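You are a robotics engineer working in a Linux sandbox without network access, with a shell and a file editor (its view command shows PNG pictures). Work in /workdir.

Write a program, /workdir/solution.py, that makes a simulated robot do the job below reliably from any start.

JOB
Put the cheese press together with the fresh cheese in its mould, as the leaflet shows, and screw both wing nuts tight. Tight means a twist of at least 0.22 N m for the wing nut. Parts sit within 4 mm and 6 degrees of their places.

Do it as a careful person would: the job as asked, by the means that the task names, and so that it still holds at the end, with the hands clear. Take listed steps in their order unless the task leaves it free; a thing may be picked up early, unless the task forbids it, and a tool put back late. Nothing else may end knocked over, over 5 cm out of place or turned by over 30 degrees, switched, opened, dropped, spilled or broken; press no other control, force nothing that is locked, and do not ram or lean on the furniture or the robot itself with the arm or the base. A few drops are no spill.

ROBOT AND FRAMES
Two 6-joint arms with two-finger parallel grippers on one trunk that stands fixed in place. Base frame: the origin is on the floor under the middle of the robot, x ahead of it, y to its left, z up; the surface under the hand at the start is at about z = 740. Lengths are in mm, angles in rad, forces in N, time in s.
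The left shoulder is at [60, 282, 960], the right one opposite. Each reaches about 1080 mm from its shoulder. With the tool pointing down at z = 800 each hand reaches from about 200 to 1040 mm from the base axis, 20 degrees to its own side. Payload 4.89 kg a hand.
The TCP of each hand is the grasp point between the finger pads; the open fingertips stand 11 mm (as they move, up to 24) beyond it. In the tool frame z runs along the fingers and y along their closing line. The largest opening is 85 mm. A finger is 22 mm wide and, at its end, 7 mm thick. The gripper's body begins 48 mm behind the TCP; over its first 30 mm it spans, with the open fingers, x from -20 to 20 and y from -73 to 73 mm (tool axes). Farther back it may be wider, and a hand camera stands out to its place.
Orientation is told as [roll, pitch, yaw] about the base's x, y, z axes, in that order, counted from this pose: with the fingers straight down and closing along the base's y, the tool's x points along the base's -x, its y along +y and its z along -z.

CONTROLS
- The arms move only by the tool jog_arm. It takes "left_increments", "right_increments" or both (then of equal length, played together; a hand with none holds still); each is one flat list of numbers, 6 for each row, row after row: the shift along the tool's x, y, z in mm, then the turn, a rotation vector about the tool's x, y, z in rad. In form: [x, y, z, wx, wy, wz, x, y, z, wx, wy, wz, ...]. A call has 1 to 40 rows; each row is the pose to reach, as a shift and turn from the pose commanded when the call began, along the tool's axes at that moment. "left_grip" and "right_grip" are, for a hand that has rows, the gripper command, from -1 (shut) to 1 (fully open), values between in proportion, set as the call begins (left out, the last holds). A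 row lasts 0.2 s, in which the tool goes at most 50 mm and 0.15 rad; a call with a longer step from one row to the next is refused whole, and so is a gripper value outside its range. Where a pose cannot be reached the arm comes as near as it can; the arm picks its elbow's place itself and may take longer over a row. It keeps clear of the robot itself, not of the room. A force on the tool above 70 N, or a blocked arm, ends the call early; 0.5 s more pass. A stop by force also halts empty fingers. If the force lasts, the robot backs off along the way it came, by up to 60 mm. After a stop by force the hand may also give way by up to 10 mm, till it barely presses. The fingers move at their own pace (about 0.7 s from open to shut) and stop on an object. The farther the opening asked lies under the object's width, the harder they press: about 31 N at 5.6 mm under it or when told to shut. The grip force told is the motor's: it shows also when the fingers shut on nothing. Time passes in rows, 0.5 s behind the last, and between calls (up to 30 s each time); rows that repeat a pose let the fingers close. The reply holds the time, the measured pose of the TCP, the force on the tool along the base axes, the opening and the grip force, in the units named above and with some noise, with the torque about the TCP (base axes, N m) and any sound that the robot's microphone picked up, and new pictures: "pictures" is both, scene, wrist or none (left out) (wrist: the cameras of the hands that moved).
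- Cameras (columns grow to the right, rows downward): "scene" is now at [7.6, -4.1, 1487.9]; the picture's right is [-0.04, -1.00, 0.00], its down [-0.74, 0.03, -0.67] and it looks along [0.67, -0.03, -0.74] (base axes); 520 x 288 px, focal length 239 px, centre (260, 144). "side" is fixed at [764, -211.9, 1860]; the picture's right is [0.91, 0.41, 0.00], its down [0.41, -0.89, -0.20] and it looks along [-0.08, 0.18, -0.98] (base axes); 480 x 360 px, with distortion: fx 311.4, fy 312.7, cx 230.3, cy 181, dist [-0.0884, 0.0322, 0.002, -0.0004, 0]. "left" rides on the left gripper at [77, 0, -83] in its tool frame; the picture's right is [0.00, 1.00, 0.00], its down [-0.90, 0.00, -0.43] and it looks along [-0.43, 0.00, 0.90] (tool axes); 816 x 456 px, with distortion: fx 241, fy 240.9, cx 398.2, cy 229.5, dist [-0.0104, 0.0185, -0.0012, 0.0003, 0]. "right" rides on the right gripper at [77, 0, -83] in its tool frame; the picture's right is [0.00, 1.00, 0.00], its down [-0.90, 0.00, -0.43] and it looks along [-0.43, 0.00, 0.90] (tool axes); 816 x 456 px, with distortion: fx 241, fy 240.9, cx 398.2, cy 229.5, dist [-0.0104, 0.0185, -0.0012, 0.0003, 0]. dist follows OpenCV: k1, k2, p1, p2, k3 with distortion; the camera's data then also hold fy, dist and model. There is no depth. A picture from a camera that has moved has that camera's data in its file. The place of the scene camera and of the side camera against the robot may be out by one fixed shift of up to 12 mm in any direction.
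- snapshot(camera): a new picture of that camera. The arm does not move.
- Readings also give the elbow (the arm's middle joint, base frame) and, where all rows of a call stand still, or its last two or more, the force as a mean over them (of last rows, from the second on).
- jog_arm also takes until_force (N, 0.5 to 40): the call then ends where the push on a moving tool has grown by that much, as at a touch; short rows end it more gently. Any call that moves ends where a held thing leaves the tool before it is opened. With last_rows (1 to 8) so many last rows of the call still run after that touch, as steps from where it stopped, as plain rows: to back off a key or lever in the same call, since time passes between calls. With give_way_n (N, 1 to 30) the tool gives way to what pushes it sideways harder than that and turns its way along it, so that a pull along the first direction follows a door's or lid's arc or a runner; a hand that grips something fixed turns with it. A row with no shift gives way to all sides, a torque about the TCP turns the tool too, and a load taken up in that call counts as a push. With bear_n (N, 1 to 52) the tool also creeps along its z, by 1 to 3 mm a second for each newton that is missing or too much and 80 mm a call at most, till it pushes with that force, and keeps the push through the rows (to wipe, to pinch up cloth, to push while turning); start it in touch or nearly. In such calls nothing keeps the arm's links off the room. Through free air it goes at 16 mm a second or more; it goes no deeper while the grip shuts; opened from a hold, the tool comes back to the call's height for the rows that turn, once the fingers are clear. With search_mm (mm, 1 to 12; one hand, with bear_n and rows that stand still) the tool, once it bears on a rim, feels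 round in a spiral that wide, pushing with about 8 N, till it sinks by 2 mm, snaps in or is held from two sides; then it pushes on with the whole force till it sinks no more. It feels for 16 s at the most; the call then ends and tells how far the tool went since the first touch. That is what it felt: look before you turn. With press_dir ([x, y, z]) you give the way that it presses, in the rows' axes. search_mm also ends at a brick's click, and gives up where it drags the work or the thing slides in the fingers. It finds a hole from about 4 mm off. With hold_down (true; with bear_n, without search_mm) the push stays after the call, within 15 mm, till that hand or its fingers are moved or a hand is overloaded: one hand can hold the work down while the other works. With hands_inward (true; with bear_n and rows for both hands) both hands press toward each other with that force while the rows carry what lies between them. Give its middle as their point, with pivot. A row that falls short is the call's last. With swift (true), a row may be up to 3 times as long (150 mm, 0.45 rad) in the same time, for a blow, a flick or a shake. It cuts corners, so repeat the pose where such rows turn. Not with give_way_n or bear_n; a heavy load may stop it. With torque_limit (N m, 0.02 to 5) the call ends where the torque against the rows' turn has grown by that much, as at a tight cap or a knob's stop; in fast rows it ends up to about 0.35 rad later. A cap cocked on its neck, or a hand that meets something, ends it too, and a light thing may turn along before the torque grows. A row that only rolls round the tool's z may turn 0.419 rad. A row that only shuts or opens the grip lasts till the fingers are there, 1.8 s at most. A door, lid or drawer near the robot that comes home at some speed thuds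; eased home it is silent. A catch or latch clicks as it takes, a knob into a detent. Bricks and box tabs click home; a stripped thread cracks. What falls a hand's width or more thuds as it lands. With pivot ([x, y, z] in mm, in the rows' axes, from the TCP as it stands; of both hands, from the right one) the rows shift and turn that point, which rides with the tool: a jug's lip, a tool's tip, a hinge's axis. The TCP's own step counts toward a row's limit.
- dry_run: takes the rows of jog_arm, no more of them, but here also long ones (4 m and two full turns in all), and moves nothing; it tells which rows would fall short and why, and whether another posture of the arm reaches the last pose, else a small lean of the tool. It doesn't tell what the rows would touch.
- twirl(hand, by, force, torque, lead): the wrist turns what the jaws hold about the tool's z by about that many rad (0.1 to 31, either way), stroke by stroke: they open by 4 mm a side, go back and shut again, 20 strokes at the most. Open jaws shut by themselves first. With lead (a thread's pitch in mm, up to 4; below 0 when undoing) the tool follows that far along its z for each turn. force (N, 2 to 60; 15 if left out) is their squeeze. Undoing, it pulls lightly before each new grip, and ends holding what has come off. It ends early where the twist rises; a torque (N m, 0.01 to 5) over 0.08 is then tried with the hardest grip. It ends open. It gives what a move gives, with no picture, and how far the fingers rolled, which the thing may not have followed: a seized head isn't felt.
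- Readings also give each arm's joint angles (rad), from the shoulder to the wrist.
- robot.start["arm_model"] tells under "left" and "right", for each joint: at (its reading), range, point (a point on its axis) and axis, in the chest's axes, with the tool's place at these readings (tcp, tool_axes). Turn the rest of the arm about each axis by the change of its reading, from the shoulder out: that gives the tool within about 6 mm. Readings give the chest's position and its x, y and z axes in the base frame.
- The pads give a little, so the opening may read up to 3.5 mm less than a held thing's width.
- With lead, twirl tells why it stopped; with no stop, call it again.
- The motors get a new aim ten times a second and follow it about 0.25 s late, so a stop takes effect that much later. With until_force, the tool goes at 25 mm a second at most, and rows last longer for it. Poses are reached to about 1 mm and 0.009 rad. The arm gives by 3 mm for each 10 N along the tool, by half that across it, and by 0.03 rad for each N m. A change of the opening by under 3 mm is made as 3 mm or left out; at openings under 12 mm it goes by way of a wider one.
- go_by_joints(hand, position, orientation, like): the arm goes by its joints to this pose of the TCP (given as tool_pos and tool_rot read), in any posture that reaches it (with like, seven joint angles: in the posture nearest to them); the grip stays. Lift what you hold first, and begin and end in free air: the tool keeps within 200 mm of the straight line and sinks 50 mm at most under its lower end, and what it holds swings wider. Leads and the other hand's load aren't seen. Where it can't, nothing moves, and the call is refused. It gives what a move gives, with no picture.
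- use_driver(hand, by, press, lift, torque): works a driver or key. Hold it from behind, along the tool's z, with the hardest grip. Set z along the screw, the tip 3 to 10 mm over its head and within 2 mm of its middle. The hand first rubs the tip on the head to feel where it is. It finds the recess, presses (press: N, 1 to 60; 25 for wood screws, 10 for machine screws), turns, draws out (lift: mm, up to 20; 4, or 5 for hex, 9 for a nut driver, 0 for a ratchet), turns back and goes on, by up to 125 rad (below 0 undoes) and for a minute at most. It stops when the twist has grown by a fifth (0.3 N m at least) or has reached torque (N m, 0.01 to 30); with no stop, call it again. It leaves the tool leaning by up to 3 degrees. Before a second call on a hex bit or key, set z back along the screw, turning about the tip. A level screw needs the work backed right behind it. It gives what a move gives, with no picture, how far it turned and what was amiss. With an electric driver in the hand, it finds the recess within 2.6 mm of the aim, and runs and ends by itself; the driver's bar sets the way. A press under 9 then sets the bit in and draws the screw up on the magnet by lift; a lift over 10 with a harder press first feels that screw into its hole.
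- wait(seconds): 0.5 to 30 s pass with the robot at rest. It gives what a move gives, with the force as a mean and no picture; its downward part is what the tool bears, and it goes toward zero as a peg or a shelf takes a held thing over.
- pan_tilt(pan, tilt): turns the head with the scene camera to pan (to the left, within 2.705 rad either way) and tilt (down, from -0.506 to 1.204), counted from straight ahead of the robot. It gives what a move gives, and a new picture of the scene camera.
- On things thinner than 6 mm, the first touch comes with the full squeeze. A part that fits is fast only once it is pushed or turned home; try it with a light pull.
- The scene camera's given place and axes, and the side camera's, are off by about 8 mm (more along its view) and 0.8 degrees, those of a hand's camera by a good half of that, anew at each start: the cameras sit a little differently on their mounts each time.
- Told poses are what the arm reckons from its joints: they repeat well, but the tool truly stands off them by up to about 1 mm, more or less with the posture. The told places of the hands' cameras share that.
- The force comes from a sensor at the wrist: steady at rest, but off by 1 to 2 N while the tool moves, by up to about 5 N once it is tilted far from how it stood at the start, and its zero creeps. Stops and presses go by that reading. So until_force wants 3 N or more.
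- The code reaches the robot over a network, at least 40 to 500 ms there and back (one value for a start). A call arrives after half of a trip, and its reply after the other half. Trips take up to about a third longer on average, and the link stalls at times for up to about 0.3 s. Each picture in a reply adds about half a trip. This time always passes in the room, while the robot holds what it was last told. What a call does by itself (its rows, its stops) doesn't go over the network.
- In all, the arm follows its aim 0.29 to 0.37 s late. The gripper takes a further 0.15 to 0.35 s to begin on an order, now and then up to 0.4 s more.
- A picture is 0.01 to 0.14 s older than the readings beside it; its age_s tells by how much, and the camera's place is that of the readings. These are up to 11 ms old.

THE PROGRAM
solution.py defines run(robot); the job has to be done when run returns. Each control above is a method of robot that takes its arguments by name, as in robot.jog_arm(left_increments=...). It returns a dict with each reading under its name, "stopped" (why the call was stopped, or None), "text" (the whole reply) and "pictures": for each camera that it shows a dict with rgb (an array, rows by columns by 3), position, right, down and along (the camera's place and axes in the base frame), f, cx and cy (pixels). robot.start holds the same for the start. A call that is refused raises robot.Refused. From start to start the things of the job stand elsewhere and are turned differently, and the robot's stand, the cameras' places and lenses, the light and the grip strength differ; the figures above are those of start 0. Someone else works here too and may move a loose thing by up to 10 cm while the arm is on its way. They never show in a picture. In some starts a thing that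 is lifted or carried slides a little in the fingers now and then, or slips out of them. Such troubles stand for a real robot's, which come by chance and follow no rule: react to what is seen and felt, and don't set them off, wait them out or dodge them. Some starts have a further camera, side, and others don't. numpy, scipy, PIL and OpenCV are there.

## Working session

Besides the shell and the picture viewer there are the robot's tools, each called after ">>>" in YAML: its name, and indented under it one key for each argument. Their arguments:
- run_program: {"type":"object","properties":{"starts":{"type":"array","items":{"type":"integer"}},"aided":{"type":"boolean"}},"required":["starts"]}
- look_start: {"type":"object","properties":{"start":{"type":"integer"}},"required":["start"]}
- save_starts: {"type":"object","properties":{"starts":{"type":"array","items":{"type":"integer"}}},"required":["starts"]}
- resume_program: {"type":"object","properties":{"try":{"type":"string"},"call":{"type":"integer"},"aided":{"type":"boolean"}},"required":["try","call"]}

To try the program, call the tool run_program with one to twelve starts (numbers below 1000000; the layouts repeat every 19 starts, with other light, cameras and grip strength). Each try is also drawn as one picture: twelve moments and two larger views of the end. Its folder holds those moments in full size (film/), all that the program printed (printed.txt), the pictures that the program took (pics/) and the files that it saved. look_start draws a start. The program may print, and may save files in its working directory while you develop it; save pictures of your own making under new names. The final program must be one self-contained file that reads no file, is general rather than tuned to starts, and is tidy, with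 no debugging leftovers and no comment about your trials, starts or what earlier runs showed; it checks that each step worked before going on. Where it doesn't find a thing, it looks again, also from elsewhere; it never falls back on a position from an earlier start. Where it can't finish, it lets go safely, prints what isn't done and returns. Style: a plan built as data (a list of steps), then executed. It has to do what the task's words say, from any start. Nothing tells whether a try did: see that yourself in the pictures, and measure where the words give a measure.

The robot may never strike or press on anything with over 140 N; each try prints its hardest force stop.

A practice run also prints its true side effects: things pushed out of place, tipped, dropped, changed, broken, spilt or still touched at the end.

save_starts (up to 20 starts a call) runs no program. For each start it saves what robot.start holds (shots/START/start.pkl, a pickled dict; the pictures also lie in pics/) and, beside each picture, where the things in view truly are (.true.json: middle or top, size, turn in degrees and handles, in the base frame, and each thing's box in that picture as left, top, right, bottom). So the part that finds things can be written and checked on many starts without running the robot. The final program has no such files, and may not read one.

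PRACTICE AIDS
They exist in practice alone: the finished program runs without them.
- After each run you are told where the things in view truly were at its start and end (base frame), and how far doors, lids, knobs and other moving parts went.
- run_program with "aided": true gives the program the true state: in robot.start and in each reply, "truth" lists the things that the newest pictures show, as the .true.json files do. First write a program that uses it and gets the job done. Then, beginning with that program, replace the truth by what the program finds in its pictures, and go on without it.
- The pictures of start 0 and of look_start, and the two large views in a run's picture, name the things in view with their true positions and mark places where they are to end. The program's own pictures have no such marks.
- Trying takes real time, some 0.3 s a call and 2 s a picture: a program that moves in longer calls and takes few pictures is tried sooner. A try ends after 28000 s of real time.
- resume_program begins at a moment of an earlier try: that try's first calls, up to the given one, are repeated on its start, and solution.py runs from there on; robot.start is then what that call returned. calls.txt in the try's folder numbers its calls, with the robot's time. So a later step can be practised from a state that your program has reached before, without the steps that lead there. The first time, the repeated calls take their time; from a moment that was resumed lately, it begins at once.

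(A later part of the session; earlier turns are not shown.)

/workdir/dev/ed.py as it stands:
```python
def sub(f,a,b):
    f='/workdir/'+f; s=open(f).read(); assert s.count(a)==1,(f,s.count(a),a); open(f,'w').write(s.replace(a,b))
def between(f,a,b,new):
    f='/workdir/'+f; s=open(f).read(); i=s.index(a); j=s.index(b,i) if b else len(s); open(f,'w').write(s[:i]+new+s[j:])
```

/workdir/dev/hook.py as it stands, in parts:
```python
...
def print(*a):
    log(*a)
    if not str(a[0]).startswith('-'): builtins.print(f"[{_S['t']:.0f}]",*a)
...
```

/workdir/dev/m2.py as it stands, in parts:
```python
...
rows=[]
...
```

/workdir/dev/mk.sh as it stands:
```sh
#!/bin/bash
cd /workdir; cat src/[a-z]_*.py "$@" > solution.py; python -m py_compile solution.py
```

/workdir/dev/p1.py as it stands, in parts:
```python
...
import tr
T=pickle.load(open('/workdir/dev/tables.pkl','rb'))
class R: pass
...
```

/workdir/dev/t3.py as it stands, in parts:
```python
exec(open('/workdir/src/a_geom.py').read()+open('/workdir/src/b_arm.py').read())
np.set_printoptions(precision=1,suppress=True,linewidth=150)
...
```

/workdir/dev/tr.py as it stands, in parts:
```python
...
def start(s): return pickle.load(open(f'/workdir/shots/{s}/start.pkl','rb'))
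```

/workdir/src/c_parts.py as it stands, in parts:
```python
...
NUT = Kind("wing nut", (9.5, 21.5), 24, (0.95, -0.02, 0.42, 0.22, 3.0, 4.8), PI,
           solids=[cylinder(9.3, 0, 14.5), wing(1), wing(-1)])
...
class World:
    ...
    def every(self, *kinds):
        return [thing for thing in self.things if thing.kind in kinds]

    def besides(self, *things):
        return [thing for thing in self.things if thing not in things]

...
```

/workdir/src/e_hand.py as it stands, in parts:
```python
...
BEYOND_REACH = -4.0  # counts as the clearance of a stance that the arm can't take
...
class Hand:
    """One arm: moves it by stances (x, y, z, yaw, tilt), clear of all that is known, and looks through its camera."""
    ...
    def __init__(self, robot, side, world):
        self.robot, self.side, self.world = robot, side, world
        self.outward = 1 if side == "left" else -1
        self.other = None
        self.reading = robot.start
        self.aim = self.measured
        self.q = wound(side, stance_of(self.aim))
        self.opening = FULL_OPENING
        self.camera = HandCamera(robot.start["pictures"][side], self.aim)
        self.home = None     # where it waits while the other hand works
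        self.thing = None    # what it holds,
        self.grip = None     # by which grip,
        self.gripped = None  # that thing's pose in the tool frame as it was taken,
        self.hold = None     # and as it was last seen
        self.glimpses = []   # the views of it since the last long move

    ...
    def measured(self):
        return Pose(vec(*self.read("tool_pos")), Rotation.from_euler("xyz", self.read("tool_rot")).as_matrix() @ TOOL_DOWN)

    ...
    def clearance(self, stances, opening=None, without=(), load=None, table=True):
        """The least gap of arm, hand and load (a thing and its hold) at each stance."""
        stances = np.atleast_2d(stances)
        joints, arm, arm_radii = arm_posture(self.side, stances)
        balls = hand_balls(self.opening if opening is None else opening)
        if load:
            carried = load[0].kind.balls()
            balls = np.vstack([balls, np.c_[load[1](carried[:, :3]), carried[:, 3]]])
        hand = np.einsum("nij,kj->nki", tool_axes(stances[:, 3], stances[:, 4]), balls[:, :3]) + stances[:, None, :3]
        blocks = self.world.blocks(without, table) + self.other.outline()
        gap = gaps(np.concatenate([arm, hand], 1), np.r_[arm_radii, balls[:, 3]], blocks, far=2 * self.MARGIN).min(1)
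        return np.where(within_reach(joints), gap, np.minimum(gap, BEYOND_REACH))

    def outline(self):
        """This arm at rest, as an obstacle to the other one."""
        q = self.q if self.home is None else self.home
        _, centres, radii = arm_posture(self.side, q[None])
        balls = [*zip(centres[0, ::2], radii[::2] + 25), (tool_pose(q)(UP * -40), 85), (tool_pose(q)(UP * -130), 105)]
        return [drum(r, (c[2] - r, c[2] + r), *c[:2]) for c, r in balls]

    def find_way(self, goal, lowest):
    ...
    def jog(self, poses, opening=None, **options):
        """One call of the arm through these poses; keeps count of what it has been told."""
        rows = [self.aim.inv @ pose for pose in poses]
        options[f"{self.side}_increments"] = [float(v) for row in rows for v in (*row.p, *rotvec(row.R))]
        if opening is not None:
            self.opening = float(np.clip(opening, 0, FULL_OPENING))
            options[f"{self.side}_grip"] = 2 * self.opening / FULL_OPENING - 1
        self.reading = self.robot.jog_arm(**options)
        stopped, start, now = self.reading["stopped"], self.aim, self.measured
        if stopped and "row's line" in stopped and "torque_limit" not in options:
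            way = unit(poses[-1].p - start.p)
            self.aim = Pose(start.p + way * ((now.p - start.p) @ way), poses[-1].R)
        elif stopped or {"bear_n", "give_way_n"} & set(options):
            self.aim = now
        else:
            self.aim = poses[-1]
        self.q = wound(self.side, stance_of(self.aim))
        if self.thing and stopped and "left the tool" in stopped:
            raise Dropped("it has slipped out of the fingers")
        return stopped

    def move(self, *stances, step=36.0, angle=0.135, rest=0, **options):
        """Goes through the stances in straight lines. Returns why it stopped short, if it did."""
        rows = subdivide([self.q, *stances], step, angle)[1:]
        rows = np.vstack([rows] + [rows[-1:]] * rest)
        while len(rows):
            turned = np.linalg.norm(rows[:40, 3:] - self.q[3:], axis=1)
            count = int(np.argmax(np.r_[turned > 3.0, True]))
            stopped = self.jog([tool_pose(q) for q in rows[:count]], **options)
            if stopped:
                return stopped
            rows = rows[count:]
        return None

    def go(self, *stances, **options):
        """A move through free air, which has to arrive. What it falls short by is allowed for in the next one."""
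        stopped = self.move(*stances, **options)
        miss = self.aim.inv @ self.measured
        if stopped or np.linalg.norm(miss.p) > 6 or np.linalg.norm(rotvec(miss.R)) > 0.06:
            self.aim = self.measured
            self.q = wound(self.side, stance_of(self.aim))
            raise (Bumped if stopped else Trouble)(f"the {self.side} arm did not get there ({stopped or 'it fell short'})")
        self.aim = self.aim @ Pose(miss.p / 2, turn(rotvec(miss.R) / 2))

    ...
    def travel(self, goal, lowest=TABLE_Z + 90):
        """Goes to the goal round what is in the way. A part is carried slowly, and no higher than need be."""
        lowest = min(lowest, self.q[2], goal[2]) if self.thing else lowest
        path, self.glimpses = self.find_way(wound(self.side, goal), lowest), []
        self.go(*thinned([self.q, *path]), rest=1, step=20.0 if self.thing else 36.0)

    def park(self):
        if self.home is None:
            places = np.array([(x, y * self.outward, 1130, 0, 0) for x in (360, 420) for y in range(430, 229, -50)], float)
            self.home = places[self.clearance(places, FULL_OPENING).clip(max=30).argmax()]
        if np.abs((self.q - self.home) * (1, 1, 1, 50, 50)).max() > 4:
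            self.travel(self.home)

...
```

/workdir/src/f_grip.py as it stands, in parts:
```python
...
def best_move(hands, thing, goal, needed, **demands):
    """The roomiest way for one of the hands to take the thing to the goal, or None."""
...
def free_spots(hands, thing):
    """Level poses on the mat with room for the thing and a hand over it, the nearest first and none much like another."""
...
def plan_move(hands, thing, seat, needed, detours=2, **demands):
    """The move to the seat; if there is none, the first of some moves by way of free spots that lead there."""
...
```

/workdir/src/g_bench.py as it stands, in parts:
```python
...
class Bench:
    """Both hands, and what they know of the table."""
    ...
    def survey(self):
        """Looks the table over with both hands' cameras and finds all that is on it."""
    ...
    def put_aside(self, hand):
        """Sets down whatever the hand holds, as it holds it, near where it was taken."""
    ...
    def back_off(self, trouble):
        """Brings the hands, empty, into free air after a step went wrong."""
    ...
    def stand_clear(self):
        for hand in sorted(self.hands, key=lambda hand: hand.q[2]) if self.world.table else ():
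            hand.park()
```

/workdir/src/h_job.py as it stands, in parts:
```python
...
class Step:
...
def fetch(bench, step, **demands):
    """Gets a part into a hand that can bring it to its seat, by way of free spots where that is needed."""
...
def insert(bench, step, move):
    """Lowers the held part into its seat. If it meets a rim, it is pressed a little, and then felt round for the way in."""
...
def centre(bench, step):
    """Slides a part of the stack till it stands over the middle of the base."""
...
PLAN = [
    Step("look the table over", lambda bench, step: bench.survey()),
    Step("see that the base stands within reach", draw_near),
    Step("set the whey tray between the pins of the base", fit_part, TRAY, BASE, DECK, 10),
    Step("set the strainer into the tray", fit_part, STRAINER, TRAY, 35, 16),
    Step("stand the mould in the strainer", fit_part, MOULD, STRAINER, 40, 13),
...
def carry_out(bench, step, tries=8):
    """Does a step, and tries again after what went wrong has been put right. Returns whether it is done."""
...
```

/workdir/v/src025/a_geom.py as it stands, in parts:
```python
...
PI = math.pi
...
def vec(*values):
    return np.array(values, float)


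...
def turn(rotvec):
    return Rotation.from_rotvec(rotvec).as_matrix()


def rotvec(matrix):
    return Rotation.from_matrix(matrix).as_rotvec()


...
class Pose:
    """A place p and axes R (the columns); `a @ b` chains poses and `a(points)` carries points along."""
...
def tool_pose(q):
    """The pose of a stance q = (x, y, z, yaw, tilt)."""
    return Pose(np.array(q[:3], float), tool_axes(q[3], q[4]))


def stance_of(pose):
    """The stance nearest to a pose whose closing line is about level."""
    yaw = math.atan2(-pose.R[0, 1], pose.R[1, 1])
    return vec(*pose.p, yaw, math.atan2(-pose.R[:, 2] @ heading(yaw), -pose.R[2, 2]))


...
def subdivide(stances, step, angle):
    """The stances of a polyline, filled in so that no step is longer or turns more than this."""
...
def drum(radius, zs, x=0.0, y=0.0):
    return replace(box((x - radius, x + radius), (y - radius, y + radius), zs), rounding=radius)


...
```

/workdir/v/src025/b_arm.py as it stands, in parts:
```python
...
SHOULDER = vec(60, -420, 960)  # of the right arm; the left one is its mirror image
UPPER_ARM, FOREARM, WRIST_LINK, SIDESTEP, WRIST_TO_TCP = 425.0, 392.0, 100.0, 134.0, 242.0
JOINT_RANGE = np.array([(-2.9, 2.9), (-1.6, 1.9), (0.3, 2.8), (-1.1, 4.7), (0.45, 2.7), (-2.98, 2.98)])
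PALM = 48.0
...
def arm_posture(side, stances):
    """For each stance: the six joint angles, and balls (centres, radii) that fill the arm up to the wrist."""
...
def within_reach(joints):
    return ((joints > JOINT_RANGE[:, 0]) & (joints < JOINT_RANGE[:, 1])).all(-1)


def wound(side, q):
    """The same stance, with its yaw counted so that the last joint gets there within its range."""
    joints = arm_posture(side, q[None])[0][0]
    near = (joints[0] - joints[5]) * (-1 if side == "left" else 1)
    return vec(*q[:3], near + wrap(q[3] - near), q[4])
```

```bash
cd /workdir && cp -r src v/src_031 && python - <<'EOF'
import sys; sys.path.insert(0,'/workdir/dev')
from ed import *
f='src/e_hand.py'
sub(f,'''        self.home = None     # where it waits while the other hand works
''','''        self.barred = []     # postures in which the arm would have met the robot itself
        self.home = None     # where it waits while the other hand works
''')
sub(f,'''        return np.where(within_reach(joints), gap, np.minimum(gap, BEYOND_REACH))
''','''        allowed = [np.abs(joints - posture)[:, :3].max(1) > 0.12 for posture in self.barred]
        return np.where(np.all([within_reach(joints), *allowed], 0), gap, np.minimum(gap, BEYOND_REACH))
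''')
sub(f,'''        return [drum(r, (c[2] - r, c[2] + r), *c[:2]) for c, r in balls]
''','''        shoulder = drum(220, (0, SHOULDER[2] + 100), SHOULDER[0], -SHOULDER[1] * self.outward)
        return [shoulder] + [drum(r, (c[2] - r, c[2] + r), *c[:2]) for c, r in balls]
''')
sub(f,'''        rows = np.vstack([rows] + [rows[-1:]] * rest)
''','''        rows = np.vstack([rows] + [rows[-1:]] * rest)
        askew = rotvec((self.aim.inv @ tool_pose(rows[0])).R)
        if np.linalg.norm(askew) > 0.145:  # a stop may have left the hand further off than one row can make up
            self.jog([self.aim @ Pose(vec(0, 0, 0), turn(askew * share)) for share in np.linspace(0, 1, 24)[1:]])
''')
sub(f,'''        stopped = self.move(*stances, **options)
        miss = self.aim.inv @ self.measured
''','''        way = subdivide([self.q, *stances], 30, 0.1)
        stopped = self.move(*stances, **options)
        miss = self.aim.inv @ self.measured
''')
sub(f,'''            self.q = wound(self.side, stance_of(self.aim))
            raise (Bumped''','''            self.q = wound(self.side, stance_of(self.aim))
            if not stopped and "would meet" in self.reading["text"]:
                self.barred.append(arm_posture(self.side, way[-1:])[0][0])
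                self.move(*way[np.linalg.norm((way - self.q) * (1, 1, 1, 100, 200), axis=1).argmin()::-1])
            raise (Bumped''')
sub('src/b_arm.py','(0.3, 2.8)','(0.3, 2.75)')
EOF
cat >> dev/m2.py <<'EOF'
class R: pass
import tr
r=R(); r.start=tr.start(0); b=Bench(r); b.world.blocks=lambda *a:[]
H={h.side:h for h in b.hands}
for h in b.hands: h.home=vec(360,430*h.outward,1130,0,0)
print(H['left'].clearance(q),H['right'].clearance(vec(414.36,216.53,797.28,3.17,0.87)))
print(np.mean([H[r[7]].clearance(r[8])[0]<2 for r in G]),np.mean([r[1]<2 for r in G]))
EOF
cd dev && OMP_NUM_THREADS=1 python m2.py | tail -2; (OMP_NUM_THREADS=1 python p1.py 0 1 2 3 4 5 6 7 8 > ../v/pa.txt & OMP_NUM_THREADS=1 python p1.py 9 10 11 12 13 14 15 16 17 18 > ../v/pb.txt; wait); cat ../v/pa.txt ../v/pb.txt | grep -v '^grip'
```

```text
[-38.3] [-6.74]
0.06027060270602706 0.08671586715867159
0 shift [0. 0. 0.]  bar:L44 spa:R47 spa:R39/0.4 spr:L46 spr:L45 col:R43/0.2 col:R35/0.6 win:L48:L33/0.9:L51 win:R49:R32/-0.7:R51 14s
1 shift [0. 0. 0.]  bar:R43 spa:R47 spa:R47 spr:R40/0.2 spr:R33/0.6 col:R48 col:R48 win:R39/0.3:R28/-0.7:R50 win:R32/0.9:R50 10s
2 shift [-31.88  -8.54   0.  ]  bar:R44 spa:L42 spa:R45 spr:L46 spr:R40/0.2 col:R44 col:R43/-0.2 win:R28/-0.7:R48 win:R27/0.7:R32/-0.7:R47 14s
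3 shift [0. 0. 0.]  bar:R44 spa:R46 spa:R38/0.4 spr:R38/-0.3 spr:R34/0.6 col:L48 col:R44/0.2 win:R28e/-0.3:L49:R31/-0.7:R51 win:R30/-0.7:R51 13s
4 shift [0. 0. 0.]  bar:L42 spa:R47 spa:R46 spr:L46 spr:R44 col:L48 col:R46 win:R49:R32/-0.7:R51 win:R34/0.7:R32/-0.7:R49 17s
5 shift [0. 0. 0.]  bar:L44 spa:R47 spa:R42/-0.2 spr:R45 spr:R33/0.6 col:R47 col:R45 win:R33/-0.7:R51 win:R44:R31/-0.7:R49 10s
6 shift [0. 0. 0.]  bar:R45/0.2:R44 spa:L47 spa:R47 spr:L46 spr:R46 col:L47 col:R48 win:R49:L33/0.9:R50 win:R18e/0.9:R31/-0.7:R49 14s
7 shift [0. 0. 0.]  bar:R42 spa:R47 spa:R41/0.2 spr:R46 spr:R34/-0.3 col:R48 col:R46 win:L49:L33/0.9:R51 win:R27e/0.7:R31/-0.7:R51 13s
8 shift [0. 0. 0.]  bar:L43 spa:R47 spa:R41 spr:R46 spr:R46 col:R48 col:R40/-0.4 win:R33/-0.7:R51 win:R35/0.4:R24/-0.7:R46 12s
9 shift [-14.   0.   0.]  bar:R44 spa:R44 spa:R47 spr:R45 spr:R46 col:R46 col:R41/0.2 win:R47:R32/-0.7:R48 win:R33/-0.7:R50 11s
10 shift [0. 0. 0.]  bar:R43 spa:R47 spa:R47 spr:R46 spr:R46 col:R46 col:R48 win:R39/0.3:R30/-0.7:R51 win:R25e/-0.7:R31/-0.7:R50 14s
11 shift [0. 0. 0.]  bar:R34 spa:L47 spa:R46 spr:L46 spr:R45 col:L48 col:R46 win:R48:R33/-0.7:L47 win:R26/0.7:R32/-0.7:R47 15s
12 shift [-39.6   10.61   0.  ]  bar:R43 spa:R46 spa:R47 spr:R41 spr:L46 col:R46 col:R35/0.6 win:L26/0.9:R44 win:R37/-0.3:R33/-0.7:R51 13s
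13 shift [0. 0. 0.]  bar:R43 spa:R47 spa:R40/-0.3 spr:R46 spr:R39/-0.2 col:R48 col:L48 win:R48:R31/-0.7:R50 win:R28e/0.7:R33/0.9:R51 13s
14 shift [0. 0. 0.]  bar:L44 spa:L35/0.2 spa:R47 spr:R37/-0.3 spr:R37/0.4 col:R46 col:R48 win:R36e/0.3:R32/-0.7:R51 win:R21e/-0.7:L33/0.9:R51 13s
15 shift [0. 0. 0.]  bar:R43 spa:L47 spa:R44 spr:L46 spr:R46 col:R42 col:R43/0.2 win:R46:R33/-0.7:R49 win:R40/0.3:R27/-0.7:R51 17s
16 shift [0. 0. 0.]  bar:L44 spa:L47 spa:R47 spr:L43 spr:R36/0.4 col:R43/-0.2 col:R43/0.2 win:L49:L33/0.9:L51 win:R32/-0.7:R49 12s
17 shift [0. 0. 0.]  bar:L44 spa:L41/-0.2 spa:L47 spr:L46 spr:L46 col:R48 col:R39/0.4 win:R30e/-0.3:R25/-0.7:R50 win:R32/-0.7:R51 9s
18 shift [0. 0. 0.]  bar:R43 spa:R39/-0.3 spa:L35/0.6 spr:R46 spr:L46 col:R48 col:R44 win:R42/0.3:R24/-0.7:R51 win:R34/0.7:R29/-0.7:R49 13s
```

```bash
cd /workdir && python - <<'EOF'
import sys; sys.path.insert(0,'/workdir/dev')
from ed import *
sub('src/b_arm.py','(0.3, 2.75)','(0.3, 2.78)')
EOF
cat > dev/x8.py <<'EOF'


def _job(robot):
    b=Bench(robot); b.survey(); L,R=b.hands; W=b.world; R.park()
    old=Hand.outline; Hand.outline=lambda s: old(s)[1:]
    for goal in (vec(385,-328,830,2.805,0.8),vec(395,-300,870,2.805,0.87)):
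        try: L.travel(goal); builtins.print('arrived',L.q)
        except Trouble as e:
            builtins.print(e,'now',L.q,L.measured.p,'barred',L.barred,L.clearance(goal))
            try: b.back_off(e)
            except Trouble as e: builtins.print('again',e)
    Hand.outline=old; L.barred=[]
    L.park(); L.jog([L.aim@Pose(vec(0,0,0),turn((0.14*k,0,0))) for k in (1,2,3)]); L.travel(vec(500,200,1100,0,0)); builtins.print('levelled',L.measured.R)
    nut=min(W.every(NUT),key=lambda t:t.centre[1]); step=PLAN[-3]
    for hands in ([L],[R],[L,R]):
        m=plan_move(hands,nut,step.goal(W),7.0,0) or next((m for m in (best_move(hands,nut,s,2.0) for s in itertools.islice(free_spots(b.hands,nut),12)) if m),None)
        builtins.print([h.side for h in hands],m and (m.hand.side,m.pick,m.place,m.merit))
    W.things=W.besides(*[t for t in W.every(NUT) if t is not nut])+[replace(t,kind=replace(NUT)) for t in W.every(NUT) if t is not nut]
    def act(b,s):
        m=fetch(b,step,sweep=PI); b.put_aside(m.hand)
    builtins.print(carry_out(b,Step('nut',act)),[h.barred for h in b.hands]); b.stand_clear()
_run=_job
EOF
dev/mk.sh dev/hook.py dev/x8.py
```

```text
(no output)
```

>>> run_program:
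  starts: [202]
  aided: true

```text
start 202: the program ran to its end; ended at 108 s after 46 calls; force stops 0; side effects: none; picture: runs/035_start202/film.png
truly, at the start (base frame, mm): cheese press base middle [761.0, -50.0, 858.0], turned 180.0 degrees; whey tray middle [550.0, 198.0, 750.0], turned 2.0 degrees; mould strainer middle [480.0, 383.0, 749.0], turned -115.0 degrees; cheese mould middle [601.0, 378.0, 772.0], turned -64.0 degrees; fresh cheese middle [807.0, 129.0, 761.0], turned 103.0 degrees; press follower middle [822.0, 376.0, 757.0], turned -49.0 degrees; pusher block middle [644.0, -426.0, 763.0], turned 127.0 degrees; press bar middle [496.0, -295.0, 749.0], turned -91.0 degrees; spring spacer middle [620.0, -253.0, 747.0], turned 106.0 degrees; press spring middle [579.0, -114.0, 759.0], turned -19.0 degrees; brass collar middle [511.0, -95.0, 744.0], turned 126.0 degrees; spring spacer middle [601.0, -184.0, 747.0], turned -29.0 degrees; press spring middle [464.0, -89.0, 759.0], turned 153.0 degrees; brass collar middle [517.0, -502.0, 744.0], turned 76.0 degrees; wing nut middle [434.0, -409.0, 749.0], turned -120.0 degrees; wing nut middle [583.0, -53.0, 749.0], turned -65.0 degrees
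truly, at the end (base frame, mm): cheese press base middle [761.0, -50.0, 858.0], turned 180.0 degrees; whey tray middle [550.0, 198.0, 750.0], turned 2.0 degrees; mould strainer middle [480.0, 383.0, 749.0], turned -115.0 degrees; cheese mould middle [601.0, 378.0, 772.0], turned -64.0 degrees; fresh cheese middle [807.0, 129.0, 761.0], turned 103.0 degrees; press follower middle [822.0, 376.0, 757.0], turned -49.0 degrees; pusher block middle [644.0, -426.0, 763.0], turned 127.0 degrees; press bar middle [534.0, -359.0, 749.0], turned -101.0 degrees; spring spacer middle [620.0, -253.0, 747.0], turned 106.0 degrees; press spring middle [579.0, -114.0, 759.0], turned -19.0 degrees; brass collar middle [511.0, -95.0, 744.0], turned 126.0 degrees; spring spacer middle [601.0, -184.0, 747.0], turned -29.0 degrees; press spring middle [464.0, -89.0, 759.0], turned 153.0 degrees; brass collar middle [517.0, -502.0, 744.0], turned 76.0 degrees; wing nut middle [434.0, -409.0, 749.0], turned -120.0 degrees; wing nut middle [583.0, -53.0, 749.0], turned -65.0 degrees
the left arm did not get there (it fell short) now [ 360.  430. 1130.    0.    0.] [ 385.9 -234.7  831.2] barred [array([ 1.2,  0.9,  1.4,  3. ,  2.1, -2.5])] [-4.]
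the left arm did not get there (it fell short) now [ 360.  430. 1130.    0.    0.] [ 386.4 -237.9  831. ] barred [array([ 1.2,  0.9,  1.4,  3. ,  2.1, -2.5]), array([ 1.1,  0.8,  1.5,  3.1,  2.1, -2.6])] [-4.]
Traceback (most recent call last):
  File "solution.py", line 2058, in run
    try: _run(_Robot(robot))
         ~~~~^^^^^^^^^^^^^^^
  File "solution.py", line 2074, in _job
    L.park(); L.jog([L.aim@Pose(vec(0,0,0),turn((0.14*k,0,0))) for k in (1,2,3)]); L.travel(vec(500,200,1100,0,0)); builtins.print('levelled',L.measured.R)
                                                                                   ~~~~~~~~^^^^^^^^^^^^^^^^^^^^^^^
  File "solution.py", line 1134, in travel
    self.go(*thinned([self.q, *path]), rest=1, step=20.0 if self.thing else 36.0)
    ~~~~~~~^^^^^^^^^^^^^^^^^^^^^^^^^^^^^^^^^^^^^^^^^^^^^^^^^^^^^^^^^^^^^^^^^^^^^^
  File "solution.py", line 1122, in go
    raise (Bumped if stopped else Trouble)(f"the {self.side} arm did not get there ({stopped or 'it fell short'})")
<run_path>.Trouble: the left arm did not get there (it fell short)
```

```bash
cd /workdir && tail -22 runs/035_start202/log.txt | cut -c1-420 | grep -v '^ ' | head -20; tail -14 runs/035_start202/calls.txt
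```

```text
[58|32] surveyed [659.8 -64.9 740.3] [] [(array([-0.1, -1.5, -0.2]), array([1.3, 1.3, 1.4])), (array([-1.7,  4.2, -8.1]), array([1.2, 1.2, 1.3]))]
[86|35]    > jog_arm {} pos [ 381.8 -216.8  829.5] F [-1.6 -2.6  2.7] T [0.24, 0.04, 0.18] w 85.3  left hand out of reach, approached as far as the arm can: row 2 (row 2: the arm would meet the other arm; short by 26.0 mm and 0.122 rad)
[86|36]    > jog_arm {} pos [ 381.6 -217.9  829.7] F [-1.5 -3.   3.1] T [0.28, 0.1, 0.22] w 85.3  left hand out of reach, approached as far as the arm can: row 1 (row 1: the arm would meet the other arm; short by 6.0 mm and 0.035 rad)
[88|38]    > jog_arm {} pos [ 381.9 -220.8  830. ] F [-1.2 -3.2  3.3] T [0.3, 0.14, 0.24] w 85.3  left hand out of reach, approached as far as the arm can: row 1 (row 1: the arm would meet the other arm; short by 3.0 mm and 0.017 rad)
[89|39]    > jog_arm {} pos [ 381.9 -220.8  830. ] F [-1.2 -2.9  3.1] T [0.28, 0.11, 0.22] w 85.3  left hand out of reach, approached as far as the arm can: row 1 (row 1: the arm would meet the other arm; short by 27.0 mm and 0.14 rad)
[90|40]    > jog_arm {} pos [ 381.9 -220.8  830. ] F [-1.2 -2.8  3. ] T [0.27, 0.12, 0.21] w 85.3  left hand out of reach, approached as far as the arm can: row 1 (row 1: the arm would meet the other arm; short by 15.0 mm and 0.105 rad)
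[98|44]    > jog_arm {} pos [ 378.8 -228.7  826.7] F [-1.2 -3.   3.3] T [0.28, 0.13, 0.23] w 85.3  left hand out of reach, approached as far as the arm can: row 1 (row 1: the arm would meet the other arm; short by 4.0 mm and 0.0 rad)
[108|46] Traceback (most recent call last):
<run_path>.Trouble: the left arm did not get there (it fell short)

[108|46] real 85 cpu 17
33 78.6 s jog_arm
34 84.5 s jog_arm
35 85.6 s jog_arm
36 86.5 s jog_arm
37 87.3 s jog_arm
38 88.2 s jog_arm
39 89.1 s jog_arm
40 90.0 s jog_arm
41 90.9 s jog_arm
42 92.2 s jog_arm
43 97.5 s jog_arm
44 98.4 s jog_arm
45 107.0 s jog_arm
46 108.1 s jog_arm
```

```bash
cd /workdir && grep -l "out of reach" runs/02[2-9]*/log.txt runs/030*/log.txt; grep -h "out of reach, appr" runs/02[2-9]*/log.txt runs/030*/log.txt | sed 's/.*jog_arm//' | cut -c1-60,130-330 | head -20; sed -n '/    def jog/,/    def roll/p' src/e_hand.py
```

```text
runs/022_start45/log.txt
runs/025_start78/log.txt
runs/025_start80/log.txt
 {} pos [ 422.3 -234.4  829.3] F [ 0.2 -0.1 -0.3] T [0.05, 0m can: row 9 (row 9: the arm would meet the other arm; short by 6.0 mm and 0.035 rad)
 {} pos [ 644.  -164.1  922. ] F [-1.   0.5 -6.6] T [-0.85, arm can: row 3 (row 3: joint 3 at its end (1 is at the shoulder); short by 10.0 mm and 0.0 rad) heard: thud, thud, thud, thud stops so far: 1, the hardest at 362 N
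 {} pos [ 643.9 -164.   930.9] F [  0.3   0.1 -11.4] T [-1.2 the arm can: row 2 (row 2: joint 3 at its end (1 is at the shoulder); short by 11.0 mm and 0.0 rad) stops so far: 1, the hardest at 362 N
 {} pos [ 643.3 -163.5  943.8] F [ -0.5  -0.1 -13.4] T [-1.4 the arm can: row 2 (row 2: joint 3 at its end (1 is at the shoulder); short by 11.0 mm and 0.0 rad) stops so far: 1, the hardest at 362 N
 {} pos [ 640.6 -161.   951.7] F [  0.4   0.5 -13.2] T [-1.4he arm can: row 2 (row 2: joint 3 at its end (1 is at the shoulder); short by 11.0 mm and 0.0 rad) stops so far: 1, the hardest at 362 N
 {} pos [ 638.7 -160.   961.9] F [ -0.2   0.2 -13.2] T [-1.3he arm can: row 2 (row 2: joint 3 at its end (1 is at the shoulder); short by 11.0 mm and 0.0 rad) stops so far: 1, the hardest at 362 N
 {} pos [ 637.6 -158.8  971.1] F [ -0.4   0.3 -12.9] T [-1.3the arm can: row 2 (row 2: joint 3 at its end (1 is at the shoulder); short by 11.0 mm and 0.0 rad) stops so far: 1, the hardest at 362 N
 {} pos [ 636.6 -156.9  981.1] F [ -0.2   0.4 -12.7] T [-1.3e arm can: row 2 (row 2: joint 3 at its end (1 is at the shoulder); short by 11.0 mm and 0.0 rad) stops so far: 1, the hardest at 362 N
 {} pos [ 802.4   -9.1 1043.7] F [0.2 0.3 0.5] T [-0.05, 0.0rm can: row 2 (row 2: joint 3 at its end (1 is at the shoulder); short by 24.0 mm and 0.0 rad)
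 {} pos [ 801.6  -10.3 1053.2] F [-0.3 -0.7 -0.2] T [0.12, -e arm can: row 2 (row 2: joint 3 at its end (1 is at the shoulder); short by 11.0 mm and 0.0 rad)
    def jog(self, poses, opening=None, **options):
        """One call of the arm through these poses; keeps count of what it has been told."""
        rows = [self.aim.inv @ pose for pose in poses]
        options[f"{self.side}_increments"] = [float(v) for row in rows for v in (*row.p, *rotvec(row.R))]
        if opening is not None:
            self.opening = float(np.clip(opening, 0, FULL_OPENING))
            options[f"{self.side}_grip"] = 2 * self.opening / FULL_OPENING - 1
        self.reading = self.robot.jog_arm(**options)
        stopped, start, now = self.reading["stopped"], self.aim, self.measured
        if stopped and "row's line" in stopped and "torque_limit" not in options:
            way = unit(poses[-1].p - start.p)
            self.aim = Pose(start.p + way * ((now.p - start.p) @ way), poses[-1].R)
        elif stopped or {"bear_n", "give_way_n"} & set(options):
            self.aim = now
        else:
            self.aim = poses[-1]
        self.q = wound(self.side, stance_of(self.aim))
        if self.thing and stopped and "left the tool" in stopped:
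            raise Dropped("it has slipped out of the fingers")
        return stopped

    def move(self, *stances, step=36.0, angle=0.135, rest=0, **options):
        """Goes through the stances in straight lines. Returns why it stopped short, if it did."""
        rows = subdivide([self.q, *stances], step, angle)[1:]
        rows = np.vstack([rows] + [rows[-1:]] * rest)
        askew = rotvec((self.aim.inv @ tool_pose(rows[0])).R)
        if np.linalg.norm(askew) > 0.145:  # a stop may have left the hand further off than one row can make up
            self.jog([self.aim @ Pose(vec(0, 0, 0), turn(askew * share)) for share in np.linspace(0, 1, 24)[1:]])
        while len(rows):
            turned = np.linalg.norm(rows[:40, 3:] - self.q[3:], axis=1)
            count = int(np.argmax(np.r_[turned > 3.0, True]))
            stopped = self.jog([tool_pose(q) for q in rows[:count]], **options)
            if stopped:
                return stopped
            rows = rows[count:]
        return None

    def go(self, *stances, **options):
        """A move through free air, which has to arrive. What it falls short by is allowed for in the next one."""
        way = subdivide([self.q, *stances], 30, 0.1)
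        stopped = self.move(*stances, **options)
        miss = self.aim.inv @ self.measured
        if stopped or np.linalg.norm(miss.p) > 6 or np.linalg.norm(rotvec(miss.R)) > 0.06:
            self.aim = self.measured
            self.q = wound(self.side, stance_of(self.aim))
            if not stopped and "would meet" in self.reading["text"]:
                self.barred.append(arm_posture(self.side, way[-1:])[0][0])
                self.move(*way[np.linalg.norm((way - self.q) * (1, 1, 1, 100, 200), axis=1).argmin()::-1])
            raise (Bumped if stopped else Trouble)(f"the {self.side} arm did not get there ({stopped or 'it fell short'})")
        self.aim = self.aim @ Pose(miss.p / 2, turn(rotvec(miss.R) / 2))

    def roll(self, by, pace=0.39, sink=0.0, **options):
```

```bash
cd /workdir && python - <<'EOF'
import sys; sys.path.insert(0,'/workdir/dev')
from ed import *
f='src/e_hand.py'
sub(f,'''        stopped, start, now = self.reading["stopped"], self.aim, self.measured
''','''        beyond = next((line for line in self.reading["text"].splitlines() if "out of reach" in line), None)
        stopped, start, now = self.reading["stopped"] or beyond, self.aim, self.measured
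''')
sub(f,'''        askew = rotvec((self.aim.inv @ tool_pose(rows[0])).R)
        if np.linalg.norm(askew) > 0.145:  # a stop may have left the hand further off than one row can make up
            self.jog([self.aim @ Pose(vec(0, 0, 0), turn(askew * share)) for share in np.linspace(0, 1, 24)[1:]])
''','''        first = self.aim.inv @ tool_pose(rows[0])
        if np.linalg.norm(rotvec(first.R)) > 0.145:  # a stop may leave the hand more askew than one row can make up
            stopped = self.jog([self.aim @ Pose(first.p * s, turn(rotvec(first.R) * s)) for s in np.arange(1, 17) / 16], **options)
            if stopped:
                return stopped
''')
sub(f,'''            if not stopped and "would meet" in self.reading["text"]:
                self.barred.append(arm_posture(self.side, way[-1:])[0][0])
                self.move(*way[np.linalg.norm((way - self.q) * (1, 1, 1, 100, 200), axis=1).argmin()::-1])
            raise (Bumped if stopped else Trouble)(f"the {self.side} arm did not get there ({stopped or 'it fell short'})")
''','''            trouble = Bumped if self.reading["stopped"] else Trouble
            if stopped and "would meet" in stopped:
                self.turn_back(way)
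            raise trouble(f"the {self.side} arm did not get there ({stopped or 'it fell short'})")
''')
sub(f,'''    def roll(self, by,''','''    def turn_back(self, way):
        """The robot has halted the arm on this way, to keep it off itself: goes back, and keeps out of there from now on."""
        reached = np.linalg.norm((way - self.q) * (1, 1, 1, 100, 200), axis=1).argmin()
        self.barred += list(arm_posture(self.side, way[[reached, -1]])[0])
        self.move(*way[max(reached - 2, 0)::-1])

    def roll(self, by,''')
EOF
dev/mk.sh dev/hook.py dev/x8.py
```

```text
(no output)
```

>>> run_program:
  starts: [202]
  aided: true

```text
start 202: the program ran to its end; ended at 212 s after 88 calls; force stops 0; side effects: none; picture: runs/036_start202/film.png
truly, at the start (base frame, mm): cheese press base middle [761.0, -50.0, 858.0], turned 180.0 degrees; whey tray middle [550.0, 198.0, 750.0], turned 2.0 degrees; mould strainer middle [480.0, 383.0, 749.0], turned -115.0 degrees; cheese mould middle [601.0, 378.0, 772.0], turned -64.0 degrees; fresh cheese middle [807.0, 129.0, 761.0], turned 103.0 degrees; press follower middle [822.0, 376.0, 757.0], turned -49.0 degrees; pusher block middle [644.0, -426.0, 763.0], turned 127.0 degrees; press bar middle [496.0, -295.0, 749.0], turned -91.0 degrees; spring spacer middle [620.0, -253.0, 747.0], turned 106.0 degrees; press spring middle [579.0, -114.0, 759.0], turned -19.0 degrees; brass collar middle [511.0, -95.0, 744.0], turned 126.0 degrees; spring spacer middle [601.0, -184.0, 747.0], turned -29.0 degrees; press spring middle [464.0, -89.0, 759.0], turned 153.0 degrees; brass collar middle [517.0, -502.0, 744.0], turned 76.0 degrees; wing nut middle [434.0, -409.0, 749.0], turned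 -120.0 degrees; wing nut middle [583.0, -53.0, 749.0], turned -65.0 degrees
truly, at the end (base frame, mm): cheese press base middle [761.0, -50.0, 858.0], turned 180.0 degrees; whey tray middle [550.0, 198.0, 750.0], turned 2.0 degrees; mould strainer middle [480.0, 383.0, 749.0], turned -115.0 degrees; cheese mould middle [601.0, 378.0, 772.0], turned -64.0 degrees; fresh cheese middle [807.0, 129.0, 761.0], turned 103.0 degrees; press follower middle [822.0, 376.0, 757.0], turned -49.0 degrees; pusher block middle [644.0, -426.0, 763.0], turned 127.0 degrees; press bar middle [496.0, -295.0, 749.0], turned -91.0 degrees; spring spacer middle [620.0, -253.0, 747.0], turned 106.0 degrees; press spring middle [579.0, -114.0, 759.0], turned -19.0 degrees; brass collar middle [511.0, -95.0, 744.0], turned 126.0 degrees; spring spacer middle [601.0, -184.0, 747.0], turned -29.0 degrees; press spring middle [464.0, -89.0, 759.0], turned 153.0 degrees; brass collar middle [517.0, -502.0, 744.0], turned 76.0 degrees; wing nut middle [580.0, -365.0, 752.0], turned -180.0 degrees; wing nut middle [583.0, -53.0, 749.0], turned -65.0 degrees
the left arm did not get there (left hand out of reach, approached as far as the arm can: row 2 (row 2: the arm would meet the other arm; short by 26.0 mm and 0.122 rad)) now [ 360.  430. 1130.    0.    0.] [ 363.5  431.1 1128.6] barred [array([ 1.1,  0.8,  1.6,  2.6,  2.2, -2. ]), array([ 1.2,  0.9,  1.4,  3. ,  2.1, -2.5])] [-4.]
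no clear way there now [ 360.  430. 1130.    0.    0.] [ 363.5  431.1 1128.6] barred [array([ 1.1,  0.8,  1.6,  2.6,  2.2, -2. ]), array([ 1.2,  0.9,  1.4,  3. ,  2.1, -2.5])] [-4.]
levelled [[-1.  0. -0.]
 [ 0.  1.  0.]
 [ 0. -0. -1.]]
['left'] None
['right'] None
['left', 'right'] None
[121]   trouble: the wing nut is no longer where it was seen
True [[], []]
```

```bash
cd /workdir && tail -32 runs/036_start202/log.txt | cut -c1-250
```

```text
[58|32] surveyed [659.9 -64.3 740.3] [] [(array([ 0.8, -1.6, -1.6]), array([1.3, 1.3, 1.4])), (array([-1.7,  3.3, -6.5]), array([1.2, 1.2, 1.3]))]
[87|35]    > jog_arm {} pos [ 381.8 -217.8  829.4] F [-1.6 -3.1  2.9] T [0.29, 0.08, 0.21] w 85.3  left hand out of reach, approached as far as the arm can: row 2 (row 2: the arm would meet the other arm; short by 26.0 mm and 0.122 rad)
[106|40] - nut
[121|46]   refit wing nut shift [ 0.2  0.1 -0.2] q [0.49, 0.0] err [-49.   48.5  -0.9] tilt 95.2/90 dyaw 25.7
[121|46]   trouble: the wing nut is no longer where it was seen
[138|55]   hunted wing nut [ 485.8 -457.4  749.5] err [ 0.8  0.6 -0.5] tilt 88.6/90 dyaw -21.8
[159|60]   refit wing nut shift [ 1.1 -0.3 -0.1] q [0.68, 0.65] err [ 1.9  0.2 -0.6] tilt 88.6/90 dyaw 31.3
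[164|63]   gripped wing nut right w 43.2 f 29.9 at [ 476.  -451.5  765.7   -0.5   -0.7] place [ 588.2 -350.5  765.2    1.     0.9] merit -23
[173|67]   held wing nut shift [-0.5  0.  -0.6] turn [ 0.1 -0.5 -0.2] q 0.45 err [ 0.4 -0.6 -0.4] tilt 0.2/1 dyaw 0.1 w 43.2
[178|69]   lower short -1.6 F [-2.2  0.8  0.5] off [-0.2 -0.2 -1.6] stop
[187|76]   refit wing nut shift [ 0.3 -0.3 -0.5] q [0.52, 0.51] err [ 0.2  0.  -0.3] tilt 0.0/0 dyaw -0.5
[192|79]   gripped wing nut right w 43.2 f 30.0 at [ 580.2 -365.   768.6    1.1    0. ] place [676.2 -50.2 991.    1.    0. ] merit -2
[200|83]   held wing nut shift [-0.1  0.1  0.1] turn [ 0.1  0.1 -0.1] q 0.71 err [ 0.3  0.8 -0.3] tilt 0.3/0 dyaw 0.3 w 43.2
[205|85]   lower short -0.2 F [ 0.  -0.3  1.1] off [ 0.  -0.6 -0.2] stop
[212|88] real 176 cpu 41
```

```bash
cd /workdir && dev/mk.sh dev/hook.py
```

```text
(no output)
```

>>> run_program:
  starts: [202,204,201,221]
  aided: true

```text
start 202: the program ran to its end; ended at 1402 s after 665 calls; force stops 0; side effects: none; picture: runs/037_start202/film.png
truly, at the start (base frame, mm): cheese press base middle [761.0, -50.0, 858.0], turned 180.0 degrees; whey tray middle [550.0, 198.0, 750.0], turned 2.0 degrees; mould strainer middle [480.0, 383.0, 749.0], turned -115.0 degrees; cheese mould middle [601.0, 378.0, 772.0], turned -64.0 degrees; fresh cheese middle [807.0, 129.0, 761.0], turned 103.0 degrees; press follower middle [822.0, 376.0, 757.0], turned -49.0 degrees; pusher block middle [644.0, -426.0, 763.0], turned 127.0 degrees; press bar middle [496.0, -295.0, 749.0], turned -91.0 degrees; spring spacer middle [620.0, -253.0, 747.0], turned 106.0 degrees; press spring middle [579.0, -114.0, 759.0], turned -19.0 degrees; brass collar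 middle [511.0, -95.0, 744.0], turned 126.0 degrees; spring spacer middle [601.0, -184.0, 747.0], turned -29.0 degrees; press spring middle [464.0, -89.0, 759.0], turned 153.0 degrees; brass collar middle [517.0, -502.0, 744.0], turned 76.0 degrees; wing nut middle [434.0, -409.0, 749.0], turned -120.0 degrees; wing nut middle [583.0, -53.0, 749.0], turned -65.0 degrees
truly, at the end (base frame, mm): cheese press base middle [730.0, -31.0, 858.0], turned -178.0 degrees; whey tray middle [730.0, -31.0, 781.0], turned 2.0 degrees; mould strainer middle [730.0, -31.0, 783.0], turned -115.0 degrees; cheese mould middle [730.0, -31.0, 811.0], turned -64.0 degrees; fresh cheese middle [730.0, -32.0, 800.0], turned 101.0 degrees; press follower middle [730.0, -31.0, 838.0], turned -50.0 degrees; pusher block middle [730.0, -30.0, 854.0], turned 90.0 degrees; press bar middle [730.0, -31.0, 886.0], turned 2.0 degrees; spring spacer middle [645.0, -35.0, 902.0], turned 109.0 degrees; press spring middle [813.0, -29.0, 927.0], turned -19.0 degrees; brass collar middle [814.0, -27.0, 950.0], turned 124.0 degrees; spring spacer middle [814.0, -27.0, 901.0], turned -34.0 degrees; press spring middle [645.0, -37.0, 928.0], turned 160.0 degrees; brass collar middle [645.0, -35.0, 950.0], turned 80.0 degrees; wing nut middle [645.0, -35.0, 966.0], turned -44.0 degrees; wing nut middle [814.0, -28.0, 966.0], turned 151.0 degrees
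[323]   trouble: it has slipped out of the fingers
[414]   trouble: it has slipped out of the fingers
[1402] The press is put together and both wing nuts are tight.

start 204: the program ran to its end; ended at 1522 s after 706 calls; force stops 0; side effects: none; picture: runs/037_start204/film.png
truly, at the start (base frame, mm): cheese press base middle [658.0, 27.0, 858.0], turned -87.0 degrees; whey tray middle [501.0, -17.0, 750.0], turned 95.0 degrees; mould strainer middle [503.0, 402.0, 749.0], turned -1.0 degrees; cheese mould middle [648.0, 388.0, 772.0], turned -84.0 degrees; fresh cheese middle [820.0, 294.0, 761.0], turned -142.0 degrees; press follower middle [755.0, 424.0, 757.0], turned -142.0 degrees; pusher block middle [506.0, 149.0, 763.0], turned 38.0 degrees; press bar middle [504.0, -204.0, 749.0], turned -92.0 degrees; spring spacer middle [592.0, -214.0, 747.0], turned -142.0 degrees; press spring middle [655.0, -122.0, 759.0], turned -46.0 degrees; brass collar middle [660.0, -293.0, 744.0], turned 78.0 degrees; spring spacer middle [773.0, -48.0, 747.0], turned 111.0 degrees; press spring middle [551.0, -406.0, 759.0], turned 30.0 degrees; brass collar middle [441.0, -213.0, 744.0], turned 74.0 degrees; wing nut middle [516.0, -466.0, 749.0], turned 84.0 degrees; wing nut middle [607.0, -377.0, 749.0], turned -95.0 degrees
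truly, at the end (base frame, mm): cheese press base middle [659.0, 27.0, 858.0], turned -87.0 degrees; whey tray middle [658.0, 28.0, 781.0], turned 93.0 degrees; mould strainer middle [658.0, 26.0, 783.0], turned -1.0 degrees; cheese mould middle [659.0, 26.0, 811.0], turned -84.0 degrees; fresh cheese middle [658.0, 26.0, 800.0], turned -143.0 degrees; press follower middle [658.0, 26.0, 838.0], turned -141.0 degrees; pusher block middle [659.0, 27.0, 854.0], turned 37.0 degrees; press bar middle [658.0, 27.0, 886.0], turned -87.0 degrees; spring spacer middle [654.0, 112.0, 901.0], turned -143.0 degrees; press spring middle [664.0, -57.0, 928.0], turned -49.0 degrees; brass collar middle [664.0, -58.0, 950.0], turned 71.0 degrees; spring spacer middle [663.0, -58.0, 902.0], turned 103.0 degrees; press spring middle [652.0, 114.0, 927.0], turned -155.0 degrees; brass collar middle [653.0, 113.0, 950.0], turned 58.0 degrees; wing nut middle [654.0, 112.0, 966.0], turned 87.0 degrees; wing nut middle [664.0, -58.0, 966.0], turned -13.0 degrees
[95]   trouble: the whey tray is no longer where it was seen
[957]   trouble: the wing nut lies otherwise than it seemed
[1003]   trouble: it has slipped out of the fingers
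[1522] The press is put together and both wing nuts are tight.

start 201: the program ran to its end; ended at 1775 s after 648 calls; force stops 0; side effects: none; picture: runs/037_start201/film.png
truly, at the start (base frame, mm): cheese press base middle [792.0, -2.0, 858.0], turned -73.0 degrees; whey tray middle [570.0, 204.0, 750.0], turned -171.0 degrees; mould strainer middle [860.0, 215.0, 749.0], turned -67.0 degrees; cheese mould middle [582.0, 374.0, 772.0], turned 113.0 degrees; fresh cheese middle [893.0, 337.0, 761.0], turned 137.0 degrees; press follower middle [765.0, 335.0, 757.0], turned -100.0 degrees; pusher block middle [595.0, 2.0, 763.0], turned -95.0 degrees; press bar middle [582.0, -414.0, 749.0], turned -84.0 degrees; spring spacer middle [539.0, -36.0, 747.0], turned -42.0 degrees; press spring middle [661.0, -242.0, 759.0], turned -8.0 degrees; brass collar middle [628.0, -164.0, 744.0], turned 101.0 degrees; spring spacer middle [575.0, -131.0, 747.0], turned -153.0 degrees; press spring middle [644.0, -72.0, 759.0], turned -79.0 degrees; brass collar middle [551.0, -223.0, 744.0], turned 124.0 degrees; wing nut middle [674.0, -500.0, 749.0], turned 37.0 degrees; wing nut middle [690.0, -328.0, 749.0], turned -50.0 degrees
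truly, at the end (base frame, mm): cheese press base middle [794.0, -1.0, 858.0], turned -75.0 degrees; whey tray middle [795.0, -2.0, 781.0], turned -165.0 degrees; mould strainer middle [794.0, -3.0, 783.0], turned -54.0 degrees; cheese mould middle [793.0, -2.0, 811.0], turned 111.0 degrees; fresh cheese middle [791.0, -2.0, 799.0], turned 105.0 degrees; press follower middle [793.0, -2.0, 837.0], turned -102.0 degrees; pusher block middle [793.0, -2.0, 853.0], turned -99.0 degrees; press bar middle [794.0, -2.0, 885.0], turned -76.0 degrees; spring spacer middle [772.0, 81.0, 901.0], turned -61.0 degrees; press spring middle [770.0, 82.0, 927.0], turned -35.0 degrees; brass collar middle [816.0, -84.0, 950.0], turned 98.0 degrees; spring spacer middle [816.0, -84.0, 902.0], turned -152.0 degrees; press spring middle [816.0, -85.0, 928.0], turned -82.0 degrees; brass collar middle [772.0, 81.0, 950.0], turned 79.0 degrees; wing nut middle [772.0, 81.0, 966.0], turned 109.0 degrees; wing nut middle [816.0, -84.0, 966.0], turned -47.0 degrees
[1774] The press is put together and both wing nuts are tight.

start 221: the program ran to its end; ended at 1410 s after 662 calls; force stops 0; side effects: none; picture: runs/037_start221/film.png
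truly, at the start (base frame, mm): cheese press base middle [761.0, -50.0, 858.0], turned 180.0 degrees; whey tray middle [550.0, 198.0, 750.0], turned 2.0 degrees; mould strainer middle [480.0, 383.0, 749.0], turned -115.0 degrees; cheese mould middle [601.0, 378.0, 772.0], turned -64.0 degrees; fresh cheese middle [807.0, 129.0, 761.0], turned 103.0 degrees; press follower middle [822.0, 376.0, 757.0], turned -49.0 degrees; pusher block middle [644.0, -426.0, 763.0], turned 127.0 degrees; press bar middle [496.0, -295.0, 749.0], turned -91.0 degrees; spring spacer middle [620.0, -253.0, 747.0], turned 106.0 degrees; press spring middle [579.0, -114.0, 759.0], turned -19.0 degrees; brass collar middle [511.0, -95.0, 744.0], turned 126.0 degrees; spring spacer middle [601.0, -184.0, 747.0], turned -29.0 degrees; press spring middle [464.0, -89.0, 759.0], turned 153.0 degrees; brass collar middle [517.0, -502.0, 744.0], turned 76.0 degrees; wing nut middle [434.0, -409.0, 749.0], turned -120.0 degrees; wing nut middle [583.0, -53.0, 749.0], turned -65.0 degrees
truly, at the end (base frame, mm): cheese press base middle [727.0, -42.0, 858.0], turned -175.0 degrees; whey tray middle [728.0, -43.0, 781.0], turned 5.0 degrees; mould strainer middle [727.0, -42.0, 783.0], turned -113.0 degrees; cheese mould middle [728.0, -42.0, 811.0], turned -61.0 degrees; fresh cheese middle [726.0, -40.0, 800.0], turned 104.0 degrees; press follower middle [728.0, -42.0, 837.0], turned -46.0 degrees; pusher block middle [728.0, -41.0, 853.0], turned 129.0 degrees; press bar middle [727.0, -42.0, 885.0], turned -175.0 degrees; spring spacer middle [813.0, -35.0, 901.0], turned 100.0 degrees; press spring middle [640.0, -50.0, 928.0], turned -17.0 degrees; brass collar middle [642.0, -50.0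, 950.0], turned 125.0 degrees; spring spacer middle [642.0, -50.0, 902.0], turned -29.0 degrees; press spring middle [812.0, -32.0, 927.0], turned 112.0 degrees; brass collar middle [812.0, -34.0, 950.0], turned 118.0 degrees; wing nut middle [812.0, -35.0, 966.0], turned -146.0 degrees; wing nut middle [643.0, -50.0, 966.0], turned 153.0 degrees
[1410] The press is put together and both wing nuts are tight.
```

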